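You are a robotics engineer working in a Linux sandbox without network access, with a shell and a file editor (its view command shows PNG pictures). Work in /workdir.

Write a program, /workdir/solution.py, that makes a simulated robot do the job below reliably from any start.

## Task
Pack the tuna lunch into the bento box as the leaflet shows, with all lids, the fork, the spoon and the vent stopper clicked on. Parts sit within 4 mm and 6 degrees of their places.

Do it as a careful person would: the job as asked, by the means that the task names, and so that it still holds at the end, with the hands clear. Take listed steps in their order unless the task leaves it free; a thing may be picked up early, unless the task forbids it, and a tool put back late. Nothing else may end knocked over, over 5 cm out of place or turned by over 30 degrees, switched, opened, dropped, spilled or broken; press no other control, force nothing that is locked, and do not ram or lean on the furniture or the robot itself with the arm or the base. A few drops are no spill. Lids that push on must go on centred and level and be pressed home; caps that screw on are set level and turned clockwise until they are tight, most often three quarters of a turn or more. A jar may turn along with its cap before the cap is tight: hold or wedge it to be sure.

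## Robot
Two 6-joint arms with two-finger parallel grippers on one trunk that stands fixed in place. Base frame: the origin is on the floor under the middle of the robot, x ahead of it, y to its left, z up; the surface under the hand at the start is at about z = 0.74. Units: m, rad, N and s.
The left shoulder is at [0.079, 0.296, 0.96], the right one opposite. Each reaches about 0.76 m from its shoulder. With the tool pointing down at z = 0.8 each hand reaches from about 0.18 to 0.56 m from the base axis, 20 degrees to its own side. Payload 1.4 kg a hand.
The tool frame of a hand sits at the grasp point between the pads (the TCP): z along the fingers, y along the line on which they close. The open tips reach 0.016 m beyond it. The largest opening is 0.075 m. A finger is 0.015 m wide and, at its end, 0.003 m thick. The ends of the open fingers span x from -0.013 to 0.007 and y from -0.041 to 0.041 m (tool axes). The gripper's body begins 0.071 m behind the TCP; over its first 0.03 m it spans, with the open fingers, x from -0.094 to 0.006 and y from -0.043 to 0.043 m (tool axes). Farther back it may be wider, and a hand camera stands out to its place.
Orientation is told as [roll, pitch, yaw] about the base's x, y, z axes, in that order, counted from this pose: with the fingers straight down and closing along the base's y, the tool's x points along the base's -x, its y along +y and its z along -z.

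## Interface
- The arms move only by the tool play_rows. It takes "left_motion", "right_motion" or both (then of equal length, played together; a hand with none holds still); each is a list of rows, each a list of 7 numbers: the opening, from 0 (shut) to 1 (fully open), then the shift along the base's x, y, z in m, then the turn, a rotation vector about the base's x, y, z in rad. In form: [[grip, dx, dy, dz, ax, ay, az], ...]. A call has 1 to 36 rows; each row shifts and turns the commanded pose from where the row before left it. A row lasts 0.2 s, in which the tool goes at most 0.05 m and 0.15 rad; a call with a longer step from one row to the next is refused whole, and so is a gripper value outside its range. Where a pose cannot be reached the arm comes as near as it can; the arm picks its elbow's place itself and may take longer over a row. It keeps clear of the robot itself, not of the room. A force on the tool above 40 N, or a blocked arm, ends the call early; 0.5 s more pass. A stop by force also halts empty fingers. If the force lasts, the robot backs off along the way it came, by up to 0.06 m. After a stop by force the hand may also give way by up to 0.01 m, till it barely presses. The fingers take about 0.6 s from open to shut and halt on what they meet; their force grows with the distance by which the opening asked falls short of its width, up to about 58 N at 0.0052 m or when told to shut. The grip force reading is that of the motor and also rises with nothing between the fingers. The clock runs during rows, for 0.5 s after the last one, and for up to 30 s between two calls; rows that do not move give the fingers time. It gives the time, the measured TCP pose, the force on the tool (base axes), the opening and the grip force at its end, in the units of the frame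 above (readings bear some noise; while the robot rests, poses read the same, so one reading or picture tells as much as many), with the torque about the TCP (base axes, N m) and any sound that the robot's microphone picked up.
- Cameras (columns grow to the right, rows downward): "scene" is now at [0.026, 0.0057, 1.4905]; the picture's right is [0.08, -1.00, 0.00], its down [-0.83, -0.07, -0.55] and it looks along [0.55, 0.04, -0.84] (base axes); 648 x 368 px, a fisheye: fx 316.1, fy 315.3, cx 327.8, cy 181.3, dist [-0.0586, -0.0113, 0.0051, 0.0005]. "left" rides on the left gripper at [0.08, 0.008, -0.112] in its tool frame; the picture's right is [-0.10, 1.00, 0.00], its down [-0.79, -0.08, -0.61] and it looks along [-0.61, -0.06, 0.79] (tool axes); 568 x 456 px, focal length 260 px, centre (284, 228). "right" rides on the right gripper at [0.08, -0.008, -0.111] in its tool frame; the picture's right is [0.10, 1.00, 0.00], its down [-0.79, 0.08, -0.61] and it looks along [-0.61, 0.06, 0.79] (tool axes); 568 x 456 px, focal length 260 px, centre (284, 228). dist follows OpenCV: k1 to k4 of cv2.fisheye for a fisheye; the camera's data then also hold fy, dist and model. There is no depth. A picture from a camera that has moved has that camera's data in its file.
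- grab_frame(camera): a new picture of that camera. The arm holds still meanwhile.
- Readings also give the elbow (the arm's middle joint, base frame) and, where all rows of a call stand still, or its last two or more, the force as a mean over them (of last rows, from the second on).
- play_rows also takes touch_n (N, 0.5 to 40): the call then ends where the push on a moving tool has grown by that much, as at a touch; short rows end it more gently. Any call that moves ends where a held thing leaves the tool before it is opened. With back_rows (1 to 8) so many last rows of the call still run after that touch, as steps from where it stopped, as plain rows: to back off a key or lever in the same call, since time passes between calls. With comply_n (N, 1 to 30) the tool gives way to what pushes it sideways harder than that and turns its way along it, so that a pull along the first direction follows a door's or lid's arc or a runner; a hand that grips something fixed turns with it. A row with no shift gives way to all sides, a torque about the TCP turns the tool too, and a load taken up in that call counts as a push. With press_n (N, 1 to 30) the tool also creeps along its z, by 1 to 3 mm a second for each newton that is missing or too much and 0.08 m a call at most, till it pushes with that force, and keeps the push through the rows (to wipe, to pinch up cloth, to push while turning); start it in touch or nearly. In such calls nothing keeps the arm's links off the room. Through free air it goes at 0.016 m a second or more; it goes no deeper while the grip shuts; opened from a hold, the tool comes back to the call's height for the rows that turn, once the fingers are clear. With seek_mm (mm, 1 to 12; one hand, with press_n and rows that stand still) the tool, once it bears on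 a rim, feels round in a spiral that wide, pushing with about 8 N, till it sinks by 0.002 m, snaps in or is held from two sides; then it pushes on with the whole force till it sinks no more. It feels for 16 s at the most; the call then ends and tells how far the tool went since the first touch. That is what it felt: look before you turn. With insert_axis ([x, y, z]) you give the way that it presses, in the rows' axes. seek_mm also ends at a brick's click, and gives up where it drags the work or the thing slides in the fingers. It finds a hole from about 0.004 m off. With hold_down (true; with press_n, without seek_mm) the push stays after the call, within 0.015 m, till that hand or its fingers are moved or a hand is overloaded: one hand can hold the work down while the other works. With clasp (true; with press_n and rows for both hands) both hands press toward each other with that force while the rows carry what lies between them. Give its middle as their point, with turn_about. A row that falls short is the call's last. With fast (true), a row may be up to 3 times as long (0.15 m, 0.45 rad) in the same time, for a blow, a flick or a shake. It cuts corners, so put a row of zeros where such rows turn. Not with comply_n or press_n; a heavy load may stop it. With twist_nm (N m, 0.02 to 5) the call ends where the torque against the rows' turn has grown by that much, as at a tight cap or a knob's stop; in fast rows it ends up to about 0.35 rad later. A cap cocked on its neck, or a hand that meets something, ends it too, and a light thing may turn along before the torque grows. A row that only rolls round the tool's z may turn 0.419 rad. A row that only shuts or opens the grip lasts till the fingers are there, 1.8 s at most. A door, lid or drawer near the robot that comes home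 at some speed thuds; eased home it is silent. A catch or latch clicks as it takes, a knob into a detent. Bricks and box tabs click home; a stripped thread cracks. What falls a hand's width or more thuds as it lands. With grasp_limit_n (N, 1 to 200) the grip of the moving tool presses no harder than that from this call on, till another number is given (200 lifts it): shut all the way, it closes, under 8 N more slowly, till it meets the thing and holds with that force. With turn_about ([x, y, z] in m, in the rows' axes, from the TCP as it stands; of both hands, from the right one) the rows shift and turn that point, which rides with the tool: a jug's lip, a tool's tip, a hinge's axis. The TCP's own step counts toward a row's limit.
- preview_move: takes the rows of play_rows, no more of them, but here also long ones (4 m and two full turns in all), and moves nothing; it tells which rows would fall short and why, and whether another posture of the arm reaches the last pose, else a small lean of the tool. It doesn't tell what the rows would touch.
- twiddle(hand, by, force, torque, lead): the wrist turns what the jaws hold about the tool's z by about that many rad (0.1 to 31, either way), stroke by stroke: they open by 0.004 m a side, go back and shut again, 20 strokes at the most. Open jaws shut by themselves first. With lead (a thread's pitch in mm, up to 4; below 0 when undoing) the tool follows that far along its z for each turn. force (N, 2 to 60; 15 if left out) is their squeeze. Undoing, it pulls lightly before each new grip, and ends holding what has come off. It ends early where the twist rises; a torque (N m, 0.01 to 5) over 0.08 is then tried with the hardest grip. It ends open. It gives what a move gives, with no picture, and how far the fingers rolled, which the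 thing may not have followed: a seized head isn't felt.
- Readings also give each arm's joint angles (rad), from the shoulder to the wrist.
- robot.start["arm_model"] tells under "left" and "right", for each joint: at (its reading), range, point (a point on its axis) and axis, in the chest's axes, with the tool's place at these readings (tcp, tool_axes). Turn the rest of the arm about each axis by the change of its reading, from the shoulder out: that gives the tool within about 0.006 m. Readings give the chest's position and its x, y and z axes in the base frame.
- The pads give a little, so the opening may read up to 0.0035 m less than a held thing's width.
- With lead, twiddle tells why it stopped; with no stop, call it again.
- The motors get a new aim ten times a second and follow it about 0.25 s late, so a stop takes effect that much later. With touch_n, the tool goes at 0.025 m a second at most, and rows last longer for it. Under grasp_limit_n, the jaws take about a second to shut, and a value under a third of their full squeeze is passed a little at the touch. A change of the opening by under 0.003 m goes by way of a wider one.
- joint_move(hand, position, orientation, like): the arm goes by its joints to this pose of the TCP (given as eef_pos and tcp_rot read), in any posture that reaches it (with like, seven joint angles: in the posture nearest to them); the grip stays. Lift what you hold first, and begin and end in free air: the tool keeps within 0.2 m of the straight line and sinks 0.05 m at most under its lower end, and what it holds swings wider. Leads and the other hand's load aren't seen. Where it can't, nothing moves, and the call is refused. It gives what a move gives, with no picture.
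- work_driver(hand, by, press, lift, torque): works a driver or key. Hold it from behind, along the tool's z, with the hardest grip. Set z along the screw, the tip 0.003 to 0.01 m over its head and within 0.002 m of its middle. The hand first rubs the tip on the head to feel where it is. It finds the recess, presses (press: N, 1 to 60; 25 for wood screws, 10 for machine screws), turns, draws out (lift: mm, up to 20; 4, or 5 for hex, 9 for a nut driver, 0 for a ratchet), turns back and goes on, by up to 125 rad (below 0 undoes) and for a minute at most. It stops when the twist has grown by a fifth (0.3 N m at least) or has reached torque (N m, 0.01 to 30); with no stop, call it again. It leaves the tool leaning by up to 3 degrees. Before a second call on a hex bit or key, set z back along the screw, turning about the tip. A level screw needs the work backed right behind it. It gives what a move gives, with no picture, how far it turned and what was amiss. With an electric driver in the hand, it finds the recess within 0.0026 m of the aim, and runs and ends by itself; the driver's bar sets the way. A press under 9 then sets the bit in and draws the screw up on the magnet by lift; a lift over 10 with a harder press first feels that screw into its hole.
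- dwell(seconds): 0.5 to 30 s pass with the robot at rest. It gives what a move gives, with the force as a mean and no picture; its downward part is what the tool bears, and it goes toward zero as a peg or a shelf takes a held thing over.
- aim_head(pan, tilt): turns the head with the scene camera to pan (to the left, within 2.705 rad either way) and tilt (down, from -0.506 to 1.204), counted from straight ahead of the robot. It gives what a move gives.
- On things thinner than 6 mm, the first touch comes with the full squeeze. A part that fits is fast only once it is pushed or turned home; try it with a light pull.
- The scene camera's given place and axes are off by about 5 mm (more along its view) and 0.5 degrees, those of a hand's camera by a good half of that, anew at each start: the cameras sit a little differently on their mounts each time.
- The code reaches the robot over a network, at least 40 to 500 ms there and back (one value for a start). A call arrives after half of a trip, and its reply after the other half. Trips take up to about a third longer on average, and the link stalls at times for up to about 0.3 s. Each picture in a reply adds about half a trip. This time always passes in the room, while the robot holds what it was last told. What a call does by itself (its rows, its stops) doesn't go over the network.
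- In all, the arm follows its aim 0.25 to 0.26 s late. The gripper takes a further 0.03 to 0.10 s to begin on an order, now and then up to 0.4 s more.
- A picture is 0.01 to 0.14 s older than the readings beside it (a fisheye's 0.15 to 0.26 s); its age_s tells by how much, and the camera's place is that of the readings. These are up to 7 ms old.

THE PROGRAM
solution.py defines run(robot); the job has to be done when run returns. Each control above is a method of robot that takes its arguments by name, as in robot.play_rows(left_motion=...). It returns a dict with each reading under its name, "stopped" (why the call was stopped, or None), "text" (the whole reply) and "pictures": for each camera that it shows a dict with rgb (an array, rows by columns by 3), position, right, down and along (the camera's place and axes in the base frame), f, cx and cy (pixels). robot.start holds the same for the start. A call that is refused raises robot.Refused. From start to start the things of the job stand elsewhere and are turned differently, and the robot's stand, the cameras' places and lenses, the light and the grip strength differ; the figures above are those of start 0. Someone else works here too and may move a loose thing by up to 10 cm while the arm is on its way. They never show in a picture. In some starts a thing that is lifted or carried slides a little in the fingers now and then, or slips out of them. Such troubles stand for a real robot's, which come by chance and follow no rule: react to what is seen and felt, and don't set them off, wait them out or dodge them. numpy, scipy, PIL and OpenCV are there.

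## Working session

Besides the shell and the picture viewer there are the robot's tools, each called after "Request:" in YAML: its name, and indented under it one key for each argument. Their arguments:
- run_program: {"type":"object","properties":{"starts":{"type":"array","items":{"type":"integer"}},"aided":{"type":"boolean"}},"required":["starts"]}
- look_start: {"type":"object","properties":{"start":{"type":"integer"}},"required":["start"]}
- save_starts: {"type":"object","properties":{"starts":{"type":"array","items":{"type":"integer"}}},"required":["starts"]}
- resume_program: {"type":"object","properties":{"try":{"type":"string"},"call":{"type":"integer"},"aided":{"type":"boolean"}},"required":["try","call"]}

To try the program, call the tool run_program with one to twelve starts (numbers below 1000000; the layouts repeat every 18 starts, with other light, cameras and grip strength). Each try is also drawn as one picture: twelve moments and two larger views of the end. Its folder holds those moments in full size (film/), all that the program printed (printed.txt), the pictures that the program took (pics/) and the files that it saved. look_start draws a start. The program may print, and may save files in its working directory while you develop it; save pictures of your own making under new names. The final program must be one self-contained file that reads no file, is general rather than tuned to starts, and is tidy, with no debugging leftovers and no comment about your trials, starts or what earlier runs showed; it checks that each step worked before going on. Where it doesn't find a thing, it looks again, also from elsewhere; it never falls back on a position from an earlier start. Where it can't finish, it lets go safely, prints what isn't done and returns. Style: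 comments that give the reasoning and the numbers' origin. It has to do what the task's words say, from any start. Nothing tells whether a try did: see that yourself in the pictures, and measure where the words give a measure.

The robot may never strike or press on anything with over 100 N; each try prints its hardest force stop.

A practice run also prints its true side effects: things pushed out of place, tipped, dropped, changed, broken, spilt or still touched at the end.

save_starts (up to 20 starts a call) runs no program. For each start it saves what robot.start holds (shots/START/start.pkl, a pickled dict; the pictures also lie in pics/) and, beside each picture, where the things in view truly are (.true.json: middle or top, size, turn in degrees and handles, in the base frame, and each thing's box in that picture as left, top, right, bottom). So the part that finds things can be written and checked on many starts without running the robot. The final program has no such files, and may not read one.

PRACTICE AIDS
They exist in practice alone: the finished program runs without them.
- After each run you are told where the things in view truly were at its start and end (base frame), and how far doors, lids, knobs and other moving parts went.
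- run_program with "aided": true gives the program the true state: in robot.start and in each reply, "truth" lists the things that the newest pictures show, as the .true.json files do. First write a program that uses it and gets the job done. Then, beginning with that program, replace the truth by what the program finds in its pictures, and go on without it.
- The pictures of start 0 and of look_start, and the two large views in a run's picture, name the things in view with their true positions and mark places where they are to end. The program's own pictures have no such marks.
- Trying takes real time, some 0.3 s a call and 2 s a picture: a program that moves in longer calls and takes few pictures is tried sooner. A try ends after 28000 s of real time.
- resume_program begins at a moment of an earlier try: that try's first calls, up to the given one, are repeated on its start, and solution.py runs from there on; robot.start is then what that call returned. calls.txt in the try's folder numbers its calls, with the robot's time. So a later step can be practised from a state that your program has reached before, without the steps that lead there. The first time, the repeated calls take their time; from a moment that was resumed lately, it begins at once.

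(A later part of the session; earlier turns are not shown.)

```bash
cd /workdir && cat src/j_job.py
```

```text
# ---------------------------------------------------------------- the job

class Job:
    PATIENCE = 3600  # s, about three times what the job takes

    def __init__(self, robot):
        self.robot, self.belief = robot, Belief(robot.start)
        self.arms = {hand: Arm(robot, self.belief, hand) for hand in HANDS}
        self.eyes = Eyes(robot, self.belief, self.arms)
        self.done, self.shunned, self.surveyed = [], [], None
        self.clicked, self.pressed, self.dropped = set(), set(), set()

    # -------------------------------------------------------- getting about

    def floor(self, arm):
        """The height above which a hand and its load pass over everything."""
        belief = self.belief
        tops = [apply(belief.pose(n), SHAPES[n].corners)[:, 2].max() for n in belief.parent if n != arm.held]
        return max(tops + [TABLE + 0.062]) + (0.035 if arm.held else 0.025)

    def park(self, arm):
        if not arm.parked:
            arm.travel(Arm.PARKED[arm.hand], self.floor(arm), None if arm.held else 0.05)
            arm.parked = True

    def go(self, arm, T, opening=None):
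        """Travel to a pose; the other arm makes way first."""
        for other in self.arms.values():
            if other is not arm:
                self.park(other)
        arm.travel(T, self.floor(arm), opening)

    def viewpoints(self, hand, point, distance, turn_by=0.0, lean_by=0.0):
        """Reachable poses from which the hand's camera sees a point; first those about `turn_by` off the arm's direction."""
        arm = self.arms[hand]
        ahead = apply(self.belief.mount[hand], unit(np.array([0, -0.3, 1])) * distance)  # clear of the fingers
        toward = point - arm.kinematics.foot
        choices = np.array(list(itertools.product(np.arange(-120, 121, 10) * DEG, np.arange(-20, 61, 10) * DEG, (1, 1.2, 1.5))))
        tools = np.array([hand_pose(point, np.arctan2(toward[1], toward[0]) + yaw, lean) @ flat(*-ahead * scale)
                          for yaw, lean, scale in choices])
        bulk = arm.bulk() @ tools[:, :3, :3].transpose(0, 2, 1) + tools[:, None, :3, 3]
        rise = np.maximum(self.floor(arm) - bulk[..., 2].min(1), 0)[:, None] * UP
        tools[:, :3, 3] += rise
        room = self.belief.reach(hand, tools)[1]
        cost = (np.abs(choices - [turn_by, lean_by, 1]) @ [1, 1, 2.4]) + np.exp(-room / 0.1) + 5 * rise[:, 2]
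        order = np.argsort(cost)
        return tools[order[((room > 0.06) & (room_clearance(bulk + rise[:, None]).min(1) > 0.025))[order]]]

    def nearest_hand(self, point):
        return "left" if point[1] > 0 else "right"

    def inspect(self, name, turn_by=0.0, hand=None, lean_by=0.0, **options):
        """Go to where a part can be seen well, and measure it."""
        shape = SHAPES[name]
        middle = apply(self.belief.pose(name), shape.middle)
        arm = self.arms[hand or self.nearest_hand(middle)]
        tools = self.viewpoints(arm.hand, middle, 0.18 + 0.5 * shape.radius, turn_by, lean_by)[:150:5]
        if not len(tools):
            return False
        shown = np.array([self.eyes.shown(arm.hand, T, name) for T in tools])
        self.go(arm, tools[np.argmax(shown >= 0.7 * shown.max())], None if arm.held else WIDEST)
        return self.eyes.look(arm.hand, name, **options)

    def examine(self, name):
        """Look at a part from one side after another until it is made out."""
        views = [(0.0, 0.0, 8), (0.9, 0.0, 5), (-0.9, 0.0, 0)]
        if name == "stopper":  # only from low down does its stem show, and with it which way up it is
            views = [(0.0, 0.0, np.inf), (0.5, 0.9, 10), (-0.9, 0.9, 0), (0.0, 0.0, 0)]
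        elif name in POTS:  # the same holds for the filling of a pot that lies on its side
            views = [(0.0, 0.0, 8), (-0.9, 0.6, 8), (0.9, 0.6, 5), (0.0, 0.6, 3), (0.0, 0.0, 0)]
        return any(name in self.belief.parent and self.inspect(name, turn_by, lean_by=lean_by, margin=margin)
                   for turn_by, lean_by, margin in views)

    def survey(self, wanted=None):
        """Look from the head, with the arms out of the way. Rough guesses are dropped, as they may be mistakes."""
        for arm in self.arms.values():
            self.park(arm)
        guesses = {name: self.belief.pose(name) for name in set(self.belief.parent) - self.eyes.sure - self.eyes.fallen}
        for name in guesses:
            self.belief.forget(name)
        self.eyes.search("scene", wanted)
        for name, T in guesses.items():  # one that the head can't see is kept, unless its place has been taken
            if name not in self.belief.parent and all(norm((T - self.belief.pose(n))[:2, 3]) > 0.03 for n in self.belief.parent):
                self.eyes.start(name, T)
        self.surveyed = len(self.done)

    def locate(self, name):
        """Make sure that there is a guess of where a part lies: from near where it fell, from the head, from the hands."""
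        belief, eyes = self.belief, self.eyes
        if name not in belief.parent and name in eyes.fallen and name in eyes.last_seen:
            hand = self.nearest_hand(eyes.last_seen[name])
            for T in self.viewpoints(hand, eyes.last_seen[name], 0.28)[:1]:
                self.go(self.arms[hand], T, WIDEST)
                eyes.search(hand, name)
            trace_truth(name)
        if name not in belief.parent:
            self.survey(name if name in eyes.last_seen or eyes.wrong[name] else None)
        if name not in belief.parent:
            self.scan(name)
        if name not in belief.parent:
            eyes.wrong[name].clear()
            raise Trouble("it is nowhere to be seen")

    def scan(self, name):
        """Look over the table, each time from where most is seen of the places at which the part may be."""
        belief, eyes = self.belief, self.eyes
        places = np.array([p for p in eyes.ground.points[::6, ::6].reshape(-1, 3) if within_reach(p)])
        from_head = places - belief.pose(("scene", "camera"))[:3, 3]
        hidden = cast([(SHAPES[n], belief.pose(n)) for n in belief.parent], places - from_head, unit(from_head), norm(from_head))[0]
        chance = (0.15 + np.isfinite(hidden)) * (0.05 + np.exp(-norm(places - eyes.last_seen.get(name, [0.4, 0.2, TABLE])) / 0.15))
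        options = []
        for x, y in itertools.product((0.25, 0.42, 0.6), np.arange(-0.45, 0.7, 0.16)):
            hand = self.nearest_hand((x, y))
            tools = self.viewpoints(hand, np.array([x, y, TABLE]), 0.26)
            options += [(hand, T) for T in tools[::len(tools) // 16 + 1]]
        shows = np.array([eyes.in_sight(hand, T, places) for hand, T in options])
        for _ in range(14):
            if name not in belief.parent:
                k = np.argmax(shows @ chance)
                chance[shows[k]] *= 0.1
                self.go(self.arms[options[k][0]], options[k][1], WIDEST)
                eyes.search(options[k][0], name)

    def calibrate(self):
        """Each hand looks at the box from several sides. That tells the box's place and the arms' errors."""
        self.robot.aim_head(pan=0.0, tilt=1.05)
        self.locate("box")
        for hand, turn_by in itertools.product(HANDS, (0.0, -1.1, 1.1)):
            if not self.inspect("box", turn_by, hand) and "box" in self.eyes.sure:
                self.refind_box()
        if "box" not in self.eyes.sure:
            self.eyes.lose("box")
            raise Trouble("it can't be made out")

    def refind_box(self):
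        """Look for the box where it was, and then from the head. What is in it or on it goes with it."""
        belief, before = self.belief, self.belief.pose("box")
        hands = sorted(HANDS, key=lambda hand: (bool(self.arms[hand].held), hand != self.nearest_hand(before[:3, 3])))
        for anew in (False, True):
            for arm in self.arms.values():
                self.park(arm)
            if anew:
                self.eyes.search_box()
            belief.loosen("box", leeway("box", [0.003, 0.003, 0], 0, 0.02))
            if any(self.inspect("box", turn_by, hand) for hand in hands for turn_by in (0.0, 0.9)):
                return
        self.eyes.start("box", before)

    # -------------------------------------------------------- one part

    def route(self, name):
        legs = Route(self.belief, self.eyes.ground, name, self.shunned).direct()
        if not legs and self.surveyed != len(self.done) and name not in (*DIVIDERS, "lid"):
            self.survey()  # for a stopover the map of the bare places has to be fresh
        legs = legs or Route(self.belief, self.eyes.ground, name, self.shunned).find()
        trace("route", name, legs and [(l.hand, l.kind, round(np.arccos(-l.grasp[2, 2]) / DEG), (l.pose @ l.grasp)[:3, 3], round(l.opening * 1000), l.short) for l in legs])
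        return legs

    def fetch(self, name):
        """Find a part, look at it closely and pick it up."""
        belief, eyes = self.belief, self.eyes
        self.locate(name)
        if name not in eyes.sure and not self.examine(name):
            if name in belief.parent:
                eyes.lose(name, wrong=True)
            raise Trouble("it isn't where it seemed to be")
        if self.in_seat(name) and name not in self.pressed:
            return None
        if name in DIVIDERS:  # from the grasp it is seen edge-on, which leaves its place lengthwise in doubt
            self.inspect(name, 0.8)
        for _ in range(4):
            legs = self.route(name)
            if not legs:
                # One picture leaves the distance, and so the height, in doubt.
                if not (self.inspect(name, 1.0) | self.inspect(name, -1.0)):
                    eyes.lose(name)
                    raise Trouble("it has gone from its place")
                legs = self.route(name)
            if not legs:
                eyes.lose(name)
                raise Trouble("no way was found to take it to its place")
            leg, planned = legs[0], belief.pose(name)
            if leg.kind == DRAG:
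                return self.drag(name, (leg.pose - planned)[:3, 3] * [1, 1, 0])
            arm, grasp = self.arms[leg.hand], inv(planned) @ leg.pose @ leg.grasp
            self.shunned.append((leg.hand, planned @ grasp, 2.0))  # taken back if all goes well
            self.go(arm, self.before_grasp(name, planned @ grasp), leg.opening)
            self.shunned.pop()
            if not eyes.look(leg.hand, name):
                eyes.lose(name)
                raise Trouble("it has gone from its place")
            if separation(belief.pose(name), planned) < 0.005:
                break
        tool = belief.pose(name) @ grasp
        self.shunned.append((leg.hand, tool, 1.5))
        eyes.handled.add(name)
        way, depth = self.way_in(name, tool)
        arm.creep(tool, depth + np.array([0.009, 0.004]), way, 1.2 * MM)
        # Only 6 mm at first, so that fingers which land on the part press it lightly.
        for left in sorted({max(depth - 0.006, 0), 0}, reverse=True):
            if arm.feel(shifted(tool, way * left), way, 0.0012 + 0.002 * (left > 0)) > 0.0035:
                raise Trouble("the fingers met something")
        if name in DIVIDERS and abs(grasp[2, 1]) > 0.7:  # lying flat, it is only 3 mm high
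            arm.feel(shifted(tool, -UP * 0.004))
        trace("at grasp", difference(arm.tool(), tool) * SHOW)
        self.take(arm, name)
        self.shunned.pop()
        for names in (self.pressed, eyes.fallen, eyes.unclicked):
            names.discard(name)
        return None

    def way_in(self, name, tool):
        """The direction along which the fingers slide over a part, and how far they go beyond its top."""
        way, corners = unit(UP - tool[:3, 1] * tool[2, 1]), gripper(WIDEST).corners
        top = (apply(self.belief.pose(name), SHAPES[name].corners) @ way).max()
        return way, top - (apply(tool, corners[corners[:, 2] >= 0]) @ way).min()

    def before_grasp(self, name, tool):
        way, depth = self.way_in(name, tool)
        return shifted(tool, way * (depth + 0.015))

    def take(self, arm, name):
        """Shut the fingers on a part. It comes to lie flat against them and midway between them."""
        belief, T = self.belief, inv(arm.tool()) @ self.belief.pose(name)
        if turns_of(name) >= 4:  # it is named anew so that the fingers close along its y
            step = 1e-6 if turns_of(name) == ROUND else np.pi / 2
            T = T @ flat(yaw=step * np.round(np.arctan2(-T[1, 0], T[1, 1]) / step))
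        width, across = grasp_width(name, inv(T)), T[:3, 1 + np.argmax(np.abs(T[1, 1:3]))]
        across = across * np.sign(across[1])
        askew = np.arccos(min(across[1], 1))
        if name in DIVIDERS and askew > 7 * DEG and width < 0.01 and not self.holder():
            # Squeezed askew it would jam in its stand, so it is first drawn out with a light grip.
            arm.set_fingers(0.0, 8)
            arm.glide(shifted(arm.tool(), UP * 0.018), free=False)
        arm.set_fingers(0.0, HOLDS[name].force)
        trace("gap", name, arm.gap, T)
        if not width - 0.004 < arm.gap < width + (0.001 if name in DIVIDERS else 0.003):
            if not self.holder():
                self.eyes.lose(name)
            arm.set_fingers(arm.gap + 0.012)
            raise Trouble("the fingers didn't close on it properly")
        T = twist(np.r_[0, 0, 0, unit(np.cross(across, [0, 1, 0])) * askew], PAD * 0.5) @ T
        T[1, 3] = -T[1, 2] * SHAPES[name].high[2] / 2
        axes = np.kron(np.eye(2), T[:3, :3].T)
        belief.put(name, SHAPES[name], T, axes @ spread([0.0012, 0.0004, 0.0012], [0.012, 0.03, 0.012]) @ axes.T, arm.hand)
        arm.held, arm.held_gap = name, arm.gap

    def let_go(self, arm, opening, parent=None, away=UP):
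        name, belief = arm.held, self.belief
        arm.held = None
        if belief.parent[name] == arm.hand:
            belief.attach(name, parent)
            belief.loosen(name, leeway(name, 0.001, 0.02, 0.015))
        arm.set_fingers(opening)
        arm.glide(shifted(arm.tool(), away * 0.04))

    def put_down(self, arm, leg):
        name = arm.held
        self.go(arm, shifted(leg.pose, UP * 0.015) @ inv(arm.in_hand()))
        self.belief.loosen(name, leeway(name, 0.001, 0.02, 0.01))
        self.eyes.look(arm.hand, name)
        tool = leg.pose @ inv(arm.in_hand())
        arm.creep(tool, (0.012,), within=0.002)
        arm.feel(shifted(tool, -UP * 0.012))  # the map may have taken the table for a board
        arm.nudge(arm.tool(), free=False)
        self.let_go(arm, leg.opening)
        if tilt_of(leg.pose) > 3 * DEG:  # it has settled on its own
            self.eyes.sure.discard(name)
            self.eyes.fallen.add(name)

    def hand_over(self, giver, leg, taking):
        name, taker, belief, planned = giver.held, self.arms[taking.hand], self.belief, giver.in_hand()

        def tool(back=0.0):
            return belief.pose(name) @ taking.grasp @ flat(z=-back)

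        self.go(giver, leg.pose @ inv(giver.in_hand()))
< truncated lines 280-377 >
...else leeway(name, 0.0007, 0.015, 0.005))
            seen = {name} if low else set()  # down in the box it may be hidden
            for viewer in [watcher, arm] if watcher else [arm]:
                eyes.look(viewer.hand, name, *[seat.base] * (not covers), also=guides)
                seen |= eyes.seen
            if name not in seen:
                raise Trouble("it can't be seen")
            if not covers and seat.base not in seen:
                self.refind_box()
                raise Trouble("its seat can't be seen")
            trace("aimed", self.offset(name) * SHOW)
            if separation(arm.in_hand(), planned) > 0.006:
                raise Trouble("it has slid in the fingers")

        def caught(guide):
            """A plate that lands on one end swivels in the fingers and is hardly felt, so look."""
            belief.loosen(name, leeway(name, [0.0005, 0.0001, 0.001], [0.002, 0.02], 0.001))
            eyes.look(watcher.hand, name)
            trace("watched", self.offset(name) * SHOW)
            return height() + abs(self.offset(name)[4]) * SHAPES[name].high[0] > guide - 0.0012

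        def goes_in():
            for guide in (rim, seat.entry) if name in DIVIDERS else (seat.entry,):
                if height() > guide - 0.002:
                    arm.creep(tool_at(guide), [d for d in (0.012, 0.007) if guide + d < height()] + [0.003])
                    trace("creep", self.offset(name) * SHOW)
                    if arm.aside(tool_at(guide)) > 0.005:
                        self.shunned.append((arm.hand, leg.pose @ leg.grasp, 3.0))
                        arm.glide(shifted(arm.tool(), UP * 0.02))
                        raise Trouble("the hand can't get over its seat")
                    short = arm.feel(tool_at(guide - 0.005), near=0.002)
                    trace("probe", guide * 1000, self.offset(name) * SHOW, arm.force)
                    for radius in () if name in DIVIDERS else (0.0015, 0.003):
                        if short > 0.0022 and arm.clicks == clicks:
                            arm.stir(tool_at(guide - 0.002), radius)
                            short = arm.feel(tool_at(guide - 0.005), near=0.002)
                            trace("stirred", radius * 1000, self.offset(name) * SHOW, arm.force)
                    if short > 0.003 and arm.clicks == clicks or watcher and name in DIVIDERS and caught(guide):
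                        return False
            while arm.clicks == clicks and height() > leg.short + 0.001:
                goal = max(height() - 0.012, leg.short - 0.001)
                short = arm.feel(tool_at(goal), near=0.002)
                trace("down", goal * 1000, self.offset(name) * SHOW, arm.force)
                if short > 0.002 or goal < leg.short:
                    break
            if seat.clicks and arm.clicks == clicks and height() < 0.004:
                self.push_home(arm, tool_at(height() - 0.001), (6, 10))
            deep = height() < leg.short + (0.006 if name in DIVIDERS else 0.003)
            return arm.clicks > clicks or deep and norm(self.offset(name)[:2]) < 0.008

        # The other hand's camera helps where the own one sees things edge-on, and wherever two tries have failed.
        edge_on = name in DIVIDERS or (leg.pose @ leg.grasp)[2, 0] < -0.55
        for attempt in range(10):
            if afresh := attempt in (0, 2, 6):
                belief.loosen("box", leeway("box", [0.0007, 0.0007, 0], 0, 0.003))
                if covers and not self.sight(arm, tool_at(rim + 0.026), seat.base, (attempt + 2) // 4):
                    self.refind_box()
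                    raise Trouble("what it goes on can't be seen")
                if watcher is None or covers:
                    self.go(arm, tool_at(rim + 0.02))
                    watcher = self.watch(arm, tool_at(0)) if edge_on or attempt else None
                    trace("watcher", watcher and watcher.tool())
                else:
                    arm.glide(tool_at(rim + 0.02))
                aim()
            # Each further try is made at the next point of a sunflower pattern round the aim.
            # A divider has room lengthwise, so for it the pattern is one of shift and turn across its slots.
            a, b = 0.0007 * np.sqrt(attempt) * np.array([np.cos(2.4 * attempt), np.sin(2.4 * attempt)])
            aside = flat(0, 0.7 * a, 0, 0.7 * b / SHAPES[name].radius) if name in DIVIDERS else flat(a, b)
            if not afresh or rim > seat.entry + 0.005:
                arm.glide(tool_at((seat.entry if height() < rim - 0.002 or name not in DIVIDERS else rim) + 0.016))
                aim(low=True)
            if goes_in():
                break
            belief.loosen("box", leeway("box", [0.0015, 0.0015, 0], 0, 0.008))  # it is light, and slides at a touch
        else:
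            arm.glide(tool_at(rim + 0.02))
            self.shunned.append((arm.hand, leg.pose @ leg.grasp, 3.0))
            raise Trouble("it won't go in")
        arm.nudge(arm.tool(), free=False)
        self.let_go(arm, leg.opening, seat.base)
        if watcher:
            eyes.look(watcher.hand, name)
        self.verify(arm, name, arm.clicks > clicks)

    def verify(self, arm, name, clicked):
        """See where a part has come to rest. Only a part that is centred and level can click."""
        belief, seat = self.belief, SEATS[name]
        belief.loosen("box", leeway("box", [0.0015, 0.0015, 0], 0, 0.008))
        if clicked:
            self.clicked.add(name)
            T = inv(belief.pose(seat.base)) @ belief.pose(name)
            T = seat.pose @ flat(yaw=yaw_of(inv(seat.pose) @ T) - self.offset(name)[5])
            belief.put(name, SHAPES[name], T, leeway(name, 0.0003, 0.002, 0.002), seat.base)
        else:
            belief.loosen(name, leeway(name, [0.001, 0.001, 0.003], 0.02, 0.01))
        seen = self.eyes.look(arm.hand, name)
        for turn_by in (0.0, 0.9):
            if not clicked and not (seen and self.in_seat(name)):
                belief.loosen(name, leeway(name, 0.002, 0.03, 0.02))
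                seen = self.inspect(name, turn_by, arm.hand)
        trace("seated", name, clicked, seen, self.in_seat(name), self.offset(name) * SHOW)
        trace_truth(name)
        if not clicked and not seen:
            self.eyes.lose(name)
            raise Trouble("it can't be seen in its place")
        if not clicked and name in CUTLERY and name in self.dropped:
            self.doubt_face(name)

    def push_home(self, arm, tool, pushes):
        """Push ever harder (N) until a click is heard."""
        clicks = arm.clicks
        for push in pushes:
            stopped = arm.follow([tool], free=False, push=push)
            trace("pushed", push, arm.clicks - clicks, difference(arm.tool(), tool) * SHOW, arm.force)
            if stopped or arm.clicks > clicks or arm.aside(tool) > 0.006:
                break

    def touch_top(self, name, push, shift=np.zeros(3)):
        """Set the tips of the shut fingers on a part, with the arm and posture that yield least to a push (N)."""
        belief, closed = self.belief, gripper(0.0)
        top = np.array([-0.021 * (name in CUTLERY), 0, SHAPES[name].high[2]]) + 0.008 * unit(shift) @ belief.pose(name)[:3, :3] * [1, 1, 0]
        things = [(SHAPES[n], belief.pose(n)) for n in belief.parent if n != name]
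        tools = np.array([hand_pose((0, 0, 0), yaw * DEG, lean * DEG) for yaw in range(0, 360, 15) for lean in range(-40, 51, 10)])
        tools[:, :3, 3] = [-(closed.corners @ T[:3, :3].T)[np.argsort(closed.corners @ T[2, :3])[:4]].mean(0) for T in tools]
        options = []
        for hand, arm in self.arms.items():
            placed = np.array([shifted(T, apply(belief.pose(name), top)) for T in tools])
            q, room = belief.reach(hand, placed)
            room = np.minimum(room, belief.reach(hand, np.array([shifted(T, shift) for T in placed]))[1])
            for k in np.flatnonzero((room > 0.05) & (q[:, 2] > 15 * DEG)):
                give = norm(difference(arm.kinematics.chain(q[k] + arm.yielding(q[k], push))[0], placed[k])[:3])
                cost = give * 250 / push + np.exp(-room[k] / 0.1) + 0.3 * abs(q[k, 5]) + 5 * max(placed[k, 2, 0] - 0.35, 0)
                options.append((cost + sum(c for h, P, c in self.shunned if h == hand and norm((P - placed[k]).ravel()) < 0.5), hand, k))
        for _, hand, k in sorted(options):
            T = shifted(tools[k], apply(belief.pose(name), top))
            corners = apply(T, closed.corners[closed.corners[:, 2] < 0.01])
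            if (corners[:, 2] - self.eyes.ground.height(corners)).min() > 0.006 and all(
                    closed.clearance(P, things) > 0.003 and body_room(belief, hand, P, closed.swollen) > BODY_MARGIN
                    for P in (shifted(T, -UP * 0.003), shifted(T, shift))):
                break
        else:
            raise Trouble("no fingertip can get on top of it")
        arm = self.arms[hand]
        trace("touch_top", name, hand, T)
        self.shunned.append((hand, T, 0.3))
        self.go(arm, shifted(T, UP * 0.03), 0.04)
        if not self.eyes.look(hand, name) and not (belief.parent[name] and "box" in self.eyes.seen):
            self.refind_box() if belief.parent[name] else self.eyes.lose(name)
            raise Trouble("it can't be seen in its place")
        arm.set_fingers(0.0)
        T = shifted(tools[k], apply(belief.pose(name), top))
        arm.creep(T, (0.012, 0.005), within=0.001)
        arm.feel(shifted(T, -UP * 0.004))
        return arm, T

    def lift_off(self, arm):
        arm.nudge(arm.tool(), free=False, stride=0.02)
        T = arm.tool()
        arm.glide(shifted(T, UP * 0.02))
        arm.opening = 0.05
        arm.glide(shifted(T, UP * 0.04))

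    def drag(self, name, shift):
        """Draw a low part along the table with the fingertips."""
        arm = self.touch_top(name, 5, shift)[0]
        arm.follow(arm.line(shifted(arm.tool(), shift), 0.004), free=False, push=5)
        trace("dragged", shift * 1000, arm.force)
        self.lift_off(arm)
        self.eyes.start(name, shifted(self.belief.pose(name), shift))
        self.eyes.sure.discard(name)

    def press(self, name):
        """Press a part home. The two large lids snap at about 20 N, the small parts at under 5 N."""
        most = 35 if name in ("lid", "tub lid") else 15
        clicks = {hand: arm.clicks for hand, arm in self.arms.items()}
        arm, T = self.touch_top(name, most)
        self.pressed.add(name)
        if arm.clicks == clicks[arm.hand]:
            self.push_home(arm, shifted(T, -UP * 0.002), range(10, most + 1, 5))
        self.lift_off(arm)
        self.verify(arm, name, arm.clicks > clicks[arm.hand])
        if name not in self.clicked and name not in ("lid", *CUTLERY):
            self.doubt_face(name)

    def doubt_face(self, name):
        """A part that won't click may be upside down, so it is made out anew."""
        self.eyes.sure.discard(name)
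        self.eyes.fallen.add(name)
        self.eyes.unclicked.add(name)

    def holder(self):
        return next((arm for arm in self.arms.values() if arm.held), None)

    def step(self, name):
        """Do the next thing that a part needs."""
        holder = self.holder()
        if "box" not in self.eyes.sure:
            self.calibrate()
        elif not holder:
            (self.press if self.in_seat(name) and name not in self.pressed else self.fetch)(name)
        else:
            legs = self.route(name)
            if not legs:  # how it lies in the fingers may have been misjudged
                self.park(holder)
                self.belief.loosen(name, leeway(name, 0.004, 0.1, 0.03))
                self.eyes.look(holder.hand, name)
                legs = self.route(name)
            if not legs:
                raise Trouble("no way was found to go on")
            if legs[0].kind == HAND_OVER:
                self.hand_over(holder, *legs[:2])
            else:
                (self.seat if legs[0].kind == SEAT else self.put_down)(holder, legs[0])

    def note_slip(self, arm):
        name, arm.held = arm.held, None
        if self.belief.parent[name] == arm.hand:
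            self.belief.attach(name, None)
            trace("fell from", self.belief.pose(name))
            self.eyes.lose(name)
            self.eyes.fallen.add(name)
            self.dropped.add(name)
            trace_checkpoint(self, "fallen " + name)

    def pack(self, name):
        """Work on a part until it sits in its place. False if that doesn't come about."""
        self.shunned, troubles, in_this_hold = [], 0, 0
        for _ in range(50):
            holder = self.holder()
            if name in self.clicked or not SEATS[name].clicks and not holder and self.in_seat(name):
                self.belief.attach(name, SEATS[name].base)
                return True
            if troubles > 14 or max(arm.clock for arm in self.arms.values()) > self.PATIENCE:
                break
            in_this_hold *= bool(holder)
            try:
                if in_this_hold > 3 and name not in DIVIDERS:
                    self.give_up(holder)
                else:
                    self.step(name)
            except (Trouble, self.robot.Refused, np.linalg.LinAlgError) as trouble:
                print(f"{name}: {trouble}")
                trace("TROUBLE", name, str(trouble))
                troubles, in_this_hold = troubles + 1, in_this_hold + 1
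                if isinstance(trouble, Slipped):
                    self.note_slip(trouble.arm)
        return False

    def give_up(self, arm):
        """Set down what a hand holds: on a free spot, or else gently on whatever is below it."""
        name, legs = arm.held, Route(self.belief, self.eyes.ground, arm.held).down()
        if legs:
            self.put_down(arm, legs[0])
        else:
            if arm.parked:
                self.go(arm, hand_pose((0.38, np.sign(arm.kinematics.foot[1]) * 0.3, 0.95)))
            for _ in range(25):
                if arm.feel(shifted(arm.tool(), -UP * 0.01)) > 0.004:
                    break
            self.let_go(arm, arm.gap + 0.01)
        self.eyes.sure.discard(name)
        self.eyes.fallen.add(name)

    def run(self):
        for name in SEATS:
            if name not in self.done:
                trace_checkpoint(self, name)
                if not self.pack(name):
                    break  # the later steps build on this one
                self.done.append(name)
        for arm in sorted(self.arms.values(), key=lambda arm: not arm.held):
            for action in [self.give_up] * bool(arm.held) + [self.park]:
                try:
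                    action(arm)
                except (Trouble, self.robot.Refused) as trouble:
                    print(f"{arm.hand} arm: {trouble}")
        left = [name for name in SEATS if name not in self.done]
        print("Not done: " + ", ".join(left) if left else "The lunch is packed.")


def run(robot):
    Job(robot).run()
```

```bash
cd /workdir && export OMP_NUM_THREADS=1 OPENBLAS_NUM_THREADS=1 && sed -n 278,380p src/j_job.py
```

```text
        self.go(giver, leg.pose @ inv(giver.in_hand()))
        self.shunned.append((taker.hand, tool(), 0.7))
        taker.travel(tool(0.1), self.floor(taker), taking.opening)
        try:
            for back in (0.07, 0.045):
                taker.glide(tool(back))
                belief.loosen(name, leeway(name, 0.001, 0.02, 0.01))
                self.eyes.look(taker.hand, name)
                if separation(giver.in_hand(), planned) > 0.012:
                    raise Trouble("it has slid in the fingers")
            taker.creep(tool(), (0.035, 0.02, 0.008, 0.0), -tool()[:3, 2])
            trace("taker", difference(taker.tool(), tool()) * SHOW, taker.force)
            if norm((taker.tool() - tool())[:3, 3]) > 0.005:
                raise Trouble("the other hand couldn't get at it")
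            self.take(taker, name)
        except Trouble:
            taker.glide(taker.tool() @ flat(z=-0.08))
            raise
        self.shunned.pop()
        self.let_go(giver, leg.opening, away=-giver.tool()[:3, 2])
        giver.glide(giver.tool() @ flat(z=-0.04))
        self.park(giver)

    def offset(self, name):
        """Shift and turn of a part from its seat, in the seat's axes."""
        seat = SEATS[name]
        T = inv(self.belief.pose(seat.base) @ seat.pose) @ self.belief.pose(name)
        step = 2 * np.pi / seat.turns
        yaw = yaw_of(T) if seat.turns == ROUND else step * np.round(yaw_of(T) / step)
        return difference(T @ flat(yaw=-yaw), np.eye(4))

    def in_seat(self, name):
        """Whether a part is seen to sit in its place, by stricter measures than the task's 4 mm and 6 degrees."""
        if name not in self.eyes.sure or SEATS[name].base not in self.belief.parent:
            return False
        offset, seat = self.offset(name), SEATS[name]
        # A lid that rides on the rim with one side leans by its skirt's height over its width.
        lean = 0.55 * seat.entry / (SHAPES[name].high - SHAPES[name].low)[:2].max() + 0.3 * DEG
        return (norm(offset[:2]) < 0.003 and abs(offset[2]) < 0.003 and abs(offset[5]) < 4 * DEG
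                and norm(offset[3:5]) < (min(lean, 5 * DEG) if seat.clicks else 4.5 * DEG))

    def sight(self, arm, tool, name, rank):
        """Measure what a held lid is to cover from a little way off, since the lid hides it from above."""
        options, size = [], SHAPES[arm.held].radius
        for angle, distance in itertools.product(np.arange(12) * np.pi / 6, (0.6 * size + 0.02, size + 0.045)):
            T = shifted(tool, distance * np.array([np.cos(angle), np.sin(angle), 0]))
            if self.belief.reach(arm.hand, T)[1] > 0.06 and arm.room(T) > 0.012:
                options.append((self.eyes.shown(arm.hand, T, name) * (1 - 2 * distance), T))
        found = not options
        for _, T in sorted(options, key=lambda o: -o[0])[3 * rank::2][:2]:
            self.go(arm, T)
            if self.eyes.look(arm.hand, name):
                return True
            found |= "box" in self.eyes.seen  # in the box's shade a pot may not show, but it goes with the box
        return found

    def watch(self, arm, lowest):
        """Bring the free hand's camera to the side of the held part; its own hand sees a divider only edge-on."""
        other = next(a for a in self.arms.values() if a is not arm)
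        shape, plate, floor = SHAPES[arm.held], self.belief.pose(arm.held), self.floor(other)
        middle = apply(plate, shape.middle)
        holder = [np.concatenate(both) for both in zip(arm.skeleton(arm.tool()), arm.skeleton(lowest))]
        options = []
        for rank, T in enumerate(self.viewpoints(other.hand, middle - UP * 0.02, 0.25)[::2]):
            sight_line = middle - self.eyes.camera_at(other.hand, T)[:3, 3]
            facing = min(abs(unit(sight_line) @ plate[:3, 1]), 0.7) if arm.held in DIVIDERS else 1
            if facing > 0.3 and len(options) < 60 and other.apart([T], holder) > 0.035:
                options.append((facing * self.eyes.shown(other.hand, T, arm.held) / norm(sight_line) / (300 + rank), T))
        for _, T in sorted(options, key=lambda o: -o[0])[:12]:
            if other.apart(other.path(T, floor), holder) > 0.025:
                other.travel(T, floor, WIDEST)
                return other
        return None

    def seat_pose(self, name):
        """The short divider spans from the box's slot to the long divider's, which has 1.4 mm of play lengthwise."""
        if name != "short divider" or "long divider" not in self.eyes.sure:
            return SEATS[name].pose
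        play = np.clip(self.offset("long divider")[0], -0.0014, 0.0014)
        return flat(play / 2) @ SEATS[name].pose @ flat(yaw=play / 0.09)

    def seat(self, arm, leg):
        """Bring the held part over its seat, feel it in past each of its guides, and let go."""
        name, belief, eyes = arm.held, self.belief, self.eyes
        seat, planned, clicks = SEATS[name], arm.in_hand(), arm.clicks
        spin = inv(belief.pose(seat.base) @ seat.pose) @ leg.pose
        rim = max(TABLE + SHAPES["box"].high[2] - leg.pose[2, 3], seat.entry)
        covers, aside, watcher = name.endswith("lid"), np.eye(4), None
        guides = ["long divider"] * (name == "short divider")

        def tool_at(height):
            return belief.pose(seat.base) @ self.seat_pose(name) @ spin @ aside @ flat(z=height) @ inv(arm.in_hand())

        def height():
            return self.offset(name)[2]

        def aim(low=False):
            belief.loosen(name, leeway(name, [0.0007, 0.0001, 0.0007], [0.002, 0.015], 0.001) if name in DIVIDERS
                          else leeway(name, 0.0007, 0.015, 0.005))
            seen = {name} if low else set()  # down in the box it may be hidden
            for viewer in [watcher, arm] if watcher else [arm]:
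                eyes.look(viewer.hand, name, *[seat.base] * (not covers), also=guides)
```

```bash
cd /workdir && cat src/i_eyes.py
```

```text
# ---------------------------------------------------------------- keeping track of the parts

# Parts that look alike from afar, and those whose two ends differ only in details.
LOOKALIKES = {a: b for pair in [("spoon", "fork"), *[(p, p + " lid") for p in POTS]] for a, b in (pair, pair[::-1])}
TWO_ENDED = ("box", "lid", "long divider", "spoon", "fork")
# The edges of a spoon fit a fork's thin tines fairly well, and those of a pot fit a lid, but not the reverse.
HEAD_START = {"fork": 6, **{p + " lid": 4 for p in POTS}}
# The plainest things are sought first and then blanked out, so that the harder ones can't be mistaken for them.
SEARCH_ORDER = ["box", "lid", "ice pack", "tub lid", "crackers", *[p + " lid" for p in POTS], *POTS,
                "spoon", "fork", "long divider", "tub", "short divider", "stopper"]


def leeway(name, shift, tilt, yaw):
    """A covariance in the part's own axes. A round part's turn about its axis can't be seen, so it is held."""
    return spread(shift, [*np.broadcast_to(tilt, 2), 1e-3 if turns_of(name) == ROUND else yaw])


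def print_share(view, name, T):
    """How much of the middle of a pack's top face is pale print, or None if that face isn't toward the camera."""
    shape = SHAPES[name]
    points = apply(T, [shape.high * [x, y, 1] for x in np.linspace(-0.55, 0.55, 25) for y in np.linspace(-0.25, 0.25, 9)])
    if unit(-T[:3, 3]) @ T[:3, 2] > 0.3:
        saturation = sample(view.hsv[..., 1], view.project(points)[None])
        return np.mean(saturation < np.percentile(saturation, 95) - 0.25)


def teal_share(name, T, view, camera, hiders):
    """How much of what would show of a plate has the colour of the box."""
    points = apply(inv(camera) @ T, SHAPES[name].high * np.mgrid[-0.9:0.9:19j, 0:1, 0.1:1:7j].reshape(3, -1).T)
    pixels = view.project(points)
    shown = view.holds(pixels) & np.isinf(cast(hiders, 0 * points, unit(points), norm(points) - 0.004)[0])
    return sample(view.likeness(TEAL), pixels[None, shown]).mean() if shown.any() else 1.0


def filling_sign(view, name, T, hiders):
    """1 if the end of a pot or its lid that faces the camera looks as it should, -1 if not, 0 if that can't be told.

    Chopped filling is grainy (0.0066 and up, against 0.0032 at most for plastic); mayonnaise is paler than its pot.
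    """
    facing = unit(-T[:3, 3]) @ T[:3, 2]
    level = 0 if facing < 0 else 0.036 if name in POTS else SHAPES[name].high[2]
    disc = [(x, y, level) for x, y in itertools.product(np.linspace(-0.012, 0.012, 15), repeat=2) if np.hypot(x, y) <= 0.012]
    points = apply(T, disc)
    pixels = view.project(points)[None]
    if abs(facing) < 0.4 or not view.holds(pixels).all() or np.isfinite(cast(hiders, 0 * points, unit(points), norm(points))[0]).any():
        return 0
    if name.startswith("mayonnaise"):
        filled = np.clip((0.465 - np.median(sample(view.hsv[..., 1], pixels))) / 0.05, -1, 1)
    else:
        light = np.ascontiguousarray(view.hsv[..., 2])
        grain = np.median(np.abs(sample(light - cv2.medianBlur(light, 5), pixels))) / sample(light, pixels).mean()
        filled = np.clip((grain - 0.0048) / 0.0015, -1, 1)
    return filled if name in POTS and facing > 0 else -filled


Glimpse = collections.namedtuple("Glimpse", "view camera hiders")
Option = collections.namedtuple("Option", "merit score kind pose covariance told")


class Eyes:
    """Finds parts from afar by their silhouettes, and measures them closely by their edges."""

    GOOD = 0.3  # share of a shape's edges that a right fit finds: 0.4 to 0.75; wrong ones stay near 0.2

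    def __init__(self, robot, belief, arms):
        self.robot, self.belief, self.arms, self.ground = robot, belief, arms, Ground()
        self.tints = {camera: colour_cast(picture) for camera, picture in robot.start["pictures"].items()}
        self.sure, self.fallen, self.wrong, self.views = set(), set(), collections.defaultdict(list), {}
        self.glimpses, self.last_seen, self.ribs = {}, {}, 0.0
        self.seen, self.handled, self.unclicked = set(), set(), set()
        for hand in HANDS:
            # The fingers in the first picture show how the camera sits on its mount.
            belief.shape[hand] = finger_shape(round(arms[hand].gap / MM, 1))
            self.views[hand] = View(robot.start["pictures"][hand], self.tints[hand])
            fit = Fit(self.views[hand], belief.shape[hand], *belief.covariance((hand, "camera"), hand))
            if fit.score > self.GOOD:
                belief.observe((hand, "camera"), hand, fit.T, fit.information * 0.1)

    def picture(self, camera):
        view = View(self.robot.grab_frame(camera=camera)["pictures"][camera], self.tints[camera])
        if camera == "scene":
            self.belief.head = view.given
        else:
            self.belief.note_reading(camera, view.given @ inv(self.belief.mount[camera]))
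            self.belief.note_posture(camera)
        return view

    def _search(self, view, camera, *without, fine=False):
        search = Search(view, self.belief.pose((camera, "camera")), fine)
        for name in set(self.belief.parent) - set(without):
            search.erase(SHAPES[name], self.belief.pose(name))
        return search

    def over_box(self, place, margin):
        return "box" in self.belief.parent and (
            np.abs(apply(inv(self.belief.pose("box")), place)) < SHAPES["box"].high + margin)[:2].all()

    def search(self, camera, wanted=None):
        """Take a picture and seek all parts whose place isn't known; a `wanted` one before those that it resembles."""
        view = self.picture(camera)
        search = self._search(view, camera)
        self.ground.update(view, search.camera)

        def allowed(place):
            """Not on the leaflet, not where it has been sought in vain, and not in the box, whose floor may glare."""
            return ((name in ("box", "lid") or not self.ground.at(self.ground.sheet, place))
                    and all(norm((place - other)[:2]) > 0.025 for other in self.wrong[name])
                    and (name in self.handled or not self.over_box(place, -0.005)))

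        for k, name in enumerate(sorted(SEARCH_ORDER, key=lambda name: (name not in ("box", "lid"), name != wanted))):
            if k == 2 and camera == "scene":  # by now the large white lid is blanked out
                self.ground.sheet = search.on_sheet(self.ground.points)
            if name not in self.belief.parent:
                ways = [np.eye(4)] + [stance(name, np.pi / 2, np.pi / 2)] * (name in self.fallen and name in DIVIDERS)
                score, T = search.find(name, allowed, TABLE + (0.014 if name in CUTLERY else 0.005), ways)
                trace("search", camera, name, score, T)
                if score > 0.25:
                    search.erase(SHAPES[name], T)
                    if name in self.handled and self.belief.parent.get("lid") == "box":  # seen against the lid, it lies on it
                        eye = search.camera[None, :3, 3]
                        ray = apply(T, SHAPES[name].middle) - eye
                        hit = cast([(SHAPES["lid"], self.belief.pose("lid"))], eye, unit(ray), norm(ray))[0]
                        T = shifted(T, unit(ray[0]) * min(hit[0] - norm(ray[0]) - 0.005, 0))
                    self.start(name, T)

    def search_box(self):
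        """Seek the box anew in the head camera's picture, near where it was; by its lid, once that is on."""
        view, belief = self.picture("scene"), self.belief
        name = "lid" if belief.parent.get("lid") == "box" else "box"
        before = belief.pose(name)
        search = Search(view, belief.pose(("scene", "camera")))
        score, T = search.find(name, lambda place: norm(place - before[:3, 3]) < 0.17, before[2, 3])
        trace("search_box", score, T, before)
        if score > 0.1:
            T = T @ flat(yaw=np.pi * (abs(wrap(yaw_of(T) - yaw_of(before))) > np.pi / 2))
            self.start("box", T @ inv(before) @ belief.pose("box"))

    def start(self, name, T):
        """Begin with a rough guess of a part's pose."""
        self.glimpses.pop(name, None)
        if name == "box":  # it stands flat on the table, which is what levels the whole estimate
            self.belief.put(name, SHAPES[name], flat(*T[:2, 3], TABLE, yaw_of(T)), leeway(name, [0.008, 0.008, 5e-4], 0.002, 0.04))
        elif name in DIVIDERS:
            self.belief.put(name, SHAPES[name], T, spread([0.01, 0.01, 0.005], [0.05, 0.02, 0.05]))
        else:  # it may lie on a board's edge, leaning by 20 degrees or so
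            tilt = (0.04, 0.15) if name in CUTLERY and name in self.fallen else 0.04 if name in ("lid", *CUTLERY) else 0.17
            self.belief.put(name, SHAPES[name], T, leeway(name, [0.01, 0.01, 0.007], tilt, 0.1))

    def lose(self, name, wrong=False):
        if wrong:
            self.wrong[name].append(self.belief.pose(name)[:3, 3])
        elif name in self.belief.parent:
            self.last_seen[name] = np.r_[self.belief.pose(name)[:2, 3], TABLE]
        self.belief.forget(name)
        self.sure.discard(name)

    def look(self, hand, *wanted, also=(), margin=8):
        """Take a picture with a hand's camera and measure what it shows. True if all wanted parts are seen.

        `margin` is the lead over its rivals that a part's first fit needs in order to be believed.
        """
        view, belief, seen = self.picture(hand), self.belief, set()
        self.seen = seen
        camera = inv(belief.pose((hand, "camera")))
        spare = []
        for name in set(belief.parent) - {"box", "stopper", *wanted, *self.fallen}:
            points = apply(camera @ belief.pose(name), SHAPES[name].corners)
            if name not in self.sure and view.holds(view.project(points)).all() and norm(points.mean(0)) < 0.3:
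                spare.append((norm(points.mean(0)), name))
        names = ["box"] * ("box" not in wanted and "box" in self.sure and "lid" not in wanted)
        for name in [*names, *also, *wanted, *[name for _, name in sorted(spare)[:2]]]:
            if name in self.sure:
                seen |= {name} if self._track(view, hand, name, name in wanted) else set()
            elif name in belief.parent and self._identify(view, hand, name, name in wanted, margin if name in wanted else 15):
                seen.add(name)
        self.ground.update(view, belief.pose((hand, "camera")))
        trace_look(self, view, hand, wanted, seen)
        return seen >= set(wanted)

    def _hiders(self, hand, *without, tool=None):
        """The grippers and all other parts, in the frame of a hand's camera; with `tool`, from that pose."""
        belief = self.belief
        camera = inv(belief.pose((hand, "camera")))
        there = camera if tool is None else camera @ belief.pose(hand) @ inv(tool)
        things = [(SHAPES[n], (camera if belief.parent[n] == hand else there) @ belief.pose(n))
                  for n in belief.parent if n not in without]
        for other, arm in self.arms.items():
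            if other == hand or arm.held:
                T = (camera if other == hand else there) @ belief.pose(other)
                things += [(finger_shape(round(arm.gap / MM)), T)] + [(BODY, T)] * (other != hand)
        return things

    def camera_at(self, hand, tool):
        return tool @ inv(self.belief.pose(hand)) @ self.belief.pose((hand, "camera"))

    def shown(self, hand, tool, name):
        """The length of a part's edges that the hand's camera would see from a pose."""
        seen = inv(self.camera_at(hand, tool)) @ self.belief.pose(name)
        return visible_edges(self.views[hand], SHAPES[name], seen, self._hiders(hand, name, tool=tool))["weight"].sum() * 3 * MM

    def in_sight(self, hand, tool, points):
        """Which of these points the hand's camera would see from a pose, and from near enough."""
        seen = apply(inv(self.camera_at(hand, tool)), points)
        shown = (seen[:, 2] > 0.05) & (norm(seen) < 0.42) & self.views[hand].holds(self.views[hand].project(seen), 25)
        rays = seen[shown]
        shown[shown] = np.isinf(cast(self._hiders(hand, tool=tool), 0 * rays, unit(rays), norm(rays))[0])
        return shown

    def _take(self, hand, name, fit):
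        # Neighbouring edge points share their errors, and the model itself is good to 0.3 mm only.
        error = np.linalg.inv(fit.information * 0.15 + np.eye(6) * 1e-3) + spread(0.3 * MM, 0.002)
        if turns_of(name) == ROUND:
            error[3:, 3:] += np.outer(fit.T[:3, 2], fit.T[:3, 2]) * 10
        self.belief.observe((hand, "camera"), name, fit.T, np.linalg.inv(error))

    def _track(self, view, hand, name, wanted):
        """Measure a part that is known already. If it has shifted, blame the part and not the arm."""
        belief, hiders = self.belief, self._hiders(hand, name)
        T, covariance = belief.covariance((hand, "camera"), name)
        fit = Fit(view, SHAPES[name], T, covariance + spread(0.5 * MM, 0.002), hiders)
        trace("track", name, fit.score, fit.length, getattr(fit, "surprise", 0))
        if fit.length < (0.01 if wanted else 0.15):
            return False
        held = belief.parent[name] in HANDS
        # Half hidden in the box's shade, a held part would be fitted to the wrong edges.
        half_hidden = held and name not in DIVIDERS and apply(belief.pose(name), SHAPES[name].corners)[:, 2].min() < TABLE + 0.05
        if (fit.score < self.GOOD + 0.08 or fit.surprise > 3.5) and not half_hidden:
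            starts = [T]
            slack = (leeway(name, 0.005, 0.12, 0.06) if held else
                     leeway(name, [0.006, 0.006, 0], 0, 0.05) if name == "box" else leeway(name, 0.005, 0.05, 0.1))
            if held and fit.score < self.GOOD + 0.08:
                # It may have slid down between the pads by 2 cm, or swung about them.
                camera = inv(belief.pose((hand, "camera")))
                tool = camera @ belief.pose(belief.parent[name])
                starts += [shifted(T, camera[:3, 2] * -by) for by in (0.009, 0.018)]
                starts += [twist(np.r_[0, 0, 0, tool[:3, 1] * by], apply(tool, PAD)) @ T for by in (-0.3, 0.3)]
            axes = np.kron(np.eye(2), T[:3, :3])
            start, other = max(((S, Fit(view, SHAPES[name], S, covariance + axes @ slack @ axes.T, hiders)) for S in starts),
                               key=lambda o: o[1].merit - 2 * (o[0] is not T))
            trace("again", name, other.score, other.length, start is not T)
            if other.score > max(fit.score + 0.06 * (fit.surprise < 3.5) - 0.02, self.GOOD):
                belief.loosen(name, slack * (1 if start is T else 9))
                fit = other
        if name in DIVIDERS and belief.parent[name] != "box" and fit.score > self.GOOD:
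            # Its long edges fit as well if it is off lengthwise, so its ends are sought by sliding it.
            slid = [Fit(view, SHAPES[name], fit.T @ flat(by * 4 * MM), spread(1.2 * MM, 0.004), hiders, 1) for by in range(-6, 7)]
            other = max(slid[:6] + slid[7:], key=lambda f: f.merit)
            if other.merit > max(slid[6].merit, fit.merit) + 7:
                trace("slid", (inv(fit.T) @ other.T)[0, 3] * 1000, fit.merit, other.merit)
                belief.loosen(name, leeway(name, [0.015, 0, 0], 0, 0))
                fit = other
        if name == "long divider" and belief.parent[name] != "box" and fit.score > self.GOOD:
            # Only its ribs tell its ends apart, and they don't show from every side.
            other = Fit(view, SHAPES[name], fit.T @ flat(yaw=np.pi), spread(1.5 * MM, 0.01), hiders)
            trace("ends", fit.merit, other.merit)
            self.ribs = min(self.ribs + fit.merit - other.merit, 40)  # the evidence of all views so far
            if self.ribs < -8:
                parent, fit, self.ribs = belief.parent[name], other, -self.ribs
                T = inv(belief.pose(parent)) @ belief.pose(name) @ flat(yaw=np.pi)
                belief.put(name, SHAPES[name], T, spread(2 * MM, 0.02), parent)
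        if fit.score > self.GOOD:
            self._take(hand, name, fit)
        return fit.score > self.GOOD

    def _judge(self, kind, T, covariance, glimpses):
        """Fit a guess to one picture after another. The covariance is in the base's axes."""
        merit, scores, told = 0.0, [], kind not in POTS
        for view, camera, hiders in glimpses:
            axes = np.kron(np.eye(2), camera[:3, :3].T)
            fit = Fit(view, SHAPES[kind], inv(camera) @ T, axes @ covariance @ axes.T, hiders)
            scores.append(fit.score)
            merit += max(fit.merit, 0) + HEAD_START.get(kind, 0)
            if fit.score > self.GOOD:
                T = camera @ fit.T
                covariance = np.linalg.inv(np.linalg.inv(covariance) + 0.1 * axes.T @ fit.information @ axes) + spread(MM, 0.01)
                share = print_share(view, kind, fit.T) if kind in ("ice pack", "crackers") else None
                merit += 0 if share is None else 150 * (min(share, 0.2) - 0.08)
                sign = filling_sign(view, kind, fit.T, hiders) if kind.removesuffix(" lid") in POTS else 0
                merit, told = merit + 14 * sign, told or sign > 0.5
        merit += 2 * (np.abs(np.sin(2 * tilt_of(T))) < 0.4)  # things mostly come to rest on a face
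        merit -= 3 * (T[2, 2] < -0.5 and kind not in self.fallen and kind != "stopper")  # and are laid out upright
        merit += 15 * (T[2, 2] < -0.5 and kind in self.unclicked)  # what wouldn't click in its seat may be upside down
        if abs(T[2, 2]) < 0.65 and kind not in self.fallen and kind not in STUBBY:
            merit, scores = 0.0, [0.0]  # a flat thing doesn't stand on edge
        if kind in DIVIDERS and self.over_box(T[:3, 3], 0.01) and (
                kind not in self.handled or np.mean([teal_share(kind, T, *glimpse) for glimpse in glimpses]) > 0.6):
            merit, scores = 0.0, [0.0]  # the box's wall has just the edges of a divider
        return Option(merit, scores[0], kind, T, covariance, told)

    def _identify(self, view, hand, name, wanted, margin):
        """Close looks at a new part: which of two lookalikes is it, which way up and which way round?"""
        belief, shape, guess = self.belief, SHAPES[name], self.belief.pose(name)
        search = self._search(view, hand, name, LOOKALIKES.get(name), fine=name == "stopper")
        glimpses, earlier = self.glimpses.pop(name, ([], []))
        glimpses = [Glimpse(view, search.camera, self._hiders(hand, name)), *glimpses[:2]]
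        axes = np.kron(np.eye(2), search.camera[:3, :3])
        covariance = axes @ belief.covariance((hand, "camera"), name)[1] @ axes.T
        place, level = apply(guess, shape.middle * [0, 0, 1]), max(apply(guess, shape.corners)[:, 2].min(), TABLE)
        options = [self._judge(o.kind, o.pose, o.covariance + spread(2 * MM, 0.03), glimpses) for o in earlier]
        for kind in {name, LOOKALIKES.get(name, name)} - self.sure:
            for k in range(1 + (name in TWO_ENDED)):
                T = flat(*place[:2], level, yaw_of(guess) + k * np.pi)
                T = search.match(SHAPES[kind], T, 22)[1] if shape.radius < 0.07 else T
                options.append(self._judge(kind, T, covariance, glimpses))
        if wanted and name in CUTLERY:
            # It lies flat, and its two faces look alike: it is taken to be upside down only after it has failed to click.
            if name in self.unclicked:
                options = [self._judge(name, flipped(name, o.pose, 0), o.covariance, glimpses) if o.pose[2, 2] > 0 else o
                           for o in options if o.kind == name]
        elif wanted and name != "box" and (name in self.fallen or name == "stopper" or max(o.score for o in options) < 0.45):
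            raised = self.over_box(place, 0.03)  # in the box it may lie on top of other things, so its distance is in doubt
            ray = np.r_[unit(place - search.camera[:3, 3]), 0, 0, 0]
            covariance = spread(3 * MM, 0.12) + np.outer(ray, ray) * (0.015 if raised else 0.008) ** 2
            for T in search.tumbled(name, place, TABLE + np.array([0.005, 0.035, 0.065][:3 if raised else 1])):
                options += [self._judge(name, B, covariance, glimpses) for B in flips(name, T)]
        best = max(options, key=lambda o: o.merit)
        if best.kind in TWO_ENDED:  # the other way round gets its try from the best fit so far
            options.append(self._judge(best.kind, best.pose @ flat(yaw=np.pi), best.covariance + spread(2 * MM, 0.02), glimpses))
        elif best.kind in POTS and not best.told:
            options.append(self._judge(best.kind, flipped(best.kind, best.pose, 0), best.covariance + spread(MM, 0.02), glimpses))
        options.sort(key=lambda o: -o.merit)
        options = [o for k, o in enumerate(options) if not any(
            o.kind == p.kind and alike(o.kind, o.pose, p.pose, 0.5) for p in options[:k])]
        trace("identify", name, [(o.kind[-4:], round(tilt_of(o.pose) / DEG), round(o.score, 2), round(o.merit, 1)) for o in options[:5]])
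        best, lead = options[0], options[0].merit - max([o.merit for o in options[1:]], default=-99)
        if best.score < self.GOOD + 0.08 or lead * best.told < margin * min(shape.radius / 0.025, 1):
            if wanted:
                self.glimpses = {name: (glimpses, options[:4])}
            return False
        if best.kind != name:
            if best.kind in belief.parent:
                self.start(name, belief.pose(best.kind))
            else:
                self.lose(name)
        self.start(best.kind, best.pose)
        self.sure.add(best.kind)
        self.ribs = 0.0 if best.kind == "long divider" else self.ribs
        fit = Fit(view, SHAPES[best.kind], inv(search.camera) @ best.pose, axes.T @ best.covariance @ axes, glimpses[0].hiders)
        if fit.score > self.GOOD:
            self._take(hand, best.kind, fit)
        self.rest_on_ground(best.kind)
        return best.kind == name

    def rest_on_ground(self, name):
        """A part that seems to stand or lie about level on the table or a board does so exactly."""
        shape, T = SHAPES[name], self.belief.pose(name)
        middle, tilt = apply(T, shape.middle), np.round(tilt_of(T) / (np.pi / 2)) * np.pi / 2
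        if name in (*CUTLERY, *DIVIDERS) or self.over_box(middle, 0) or abs(tilt_of(T) - tilt) > 0.5 * DEG + 0.002 / shape.radius:
            return
        T = twist(np.r_[0, 0, 0, unit(np.cross(UP, T[:3, 2])) * (tilt - tilt_of(T))], middle) @ T
        foot = apply(T, shape.corners)[:, 2].min()
        level = TABLE + 0.01 * (foot > TABLE + 0.005)
        known = abs(foot - level) < 0.003 and abs(self.ground.height(middle) - level) < 0.005
        information = np.diag([0, 0, known / 1e-3, 100, 100, 0]) ** 2
        information[3:, 3:] -= 1e4 * np.sin(tilt) ** 2 * np.outer(T[:3, 2], T[:3, 2])  # on its side it may have rolled
        self.belief.observe(None, name, shifted(T, UP * (level - foot)), information)
```

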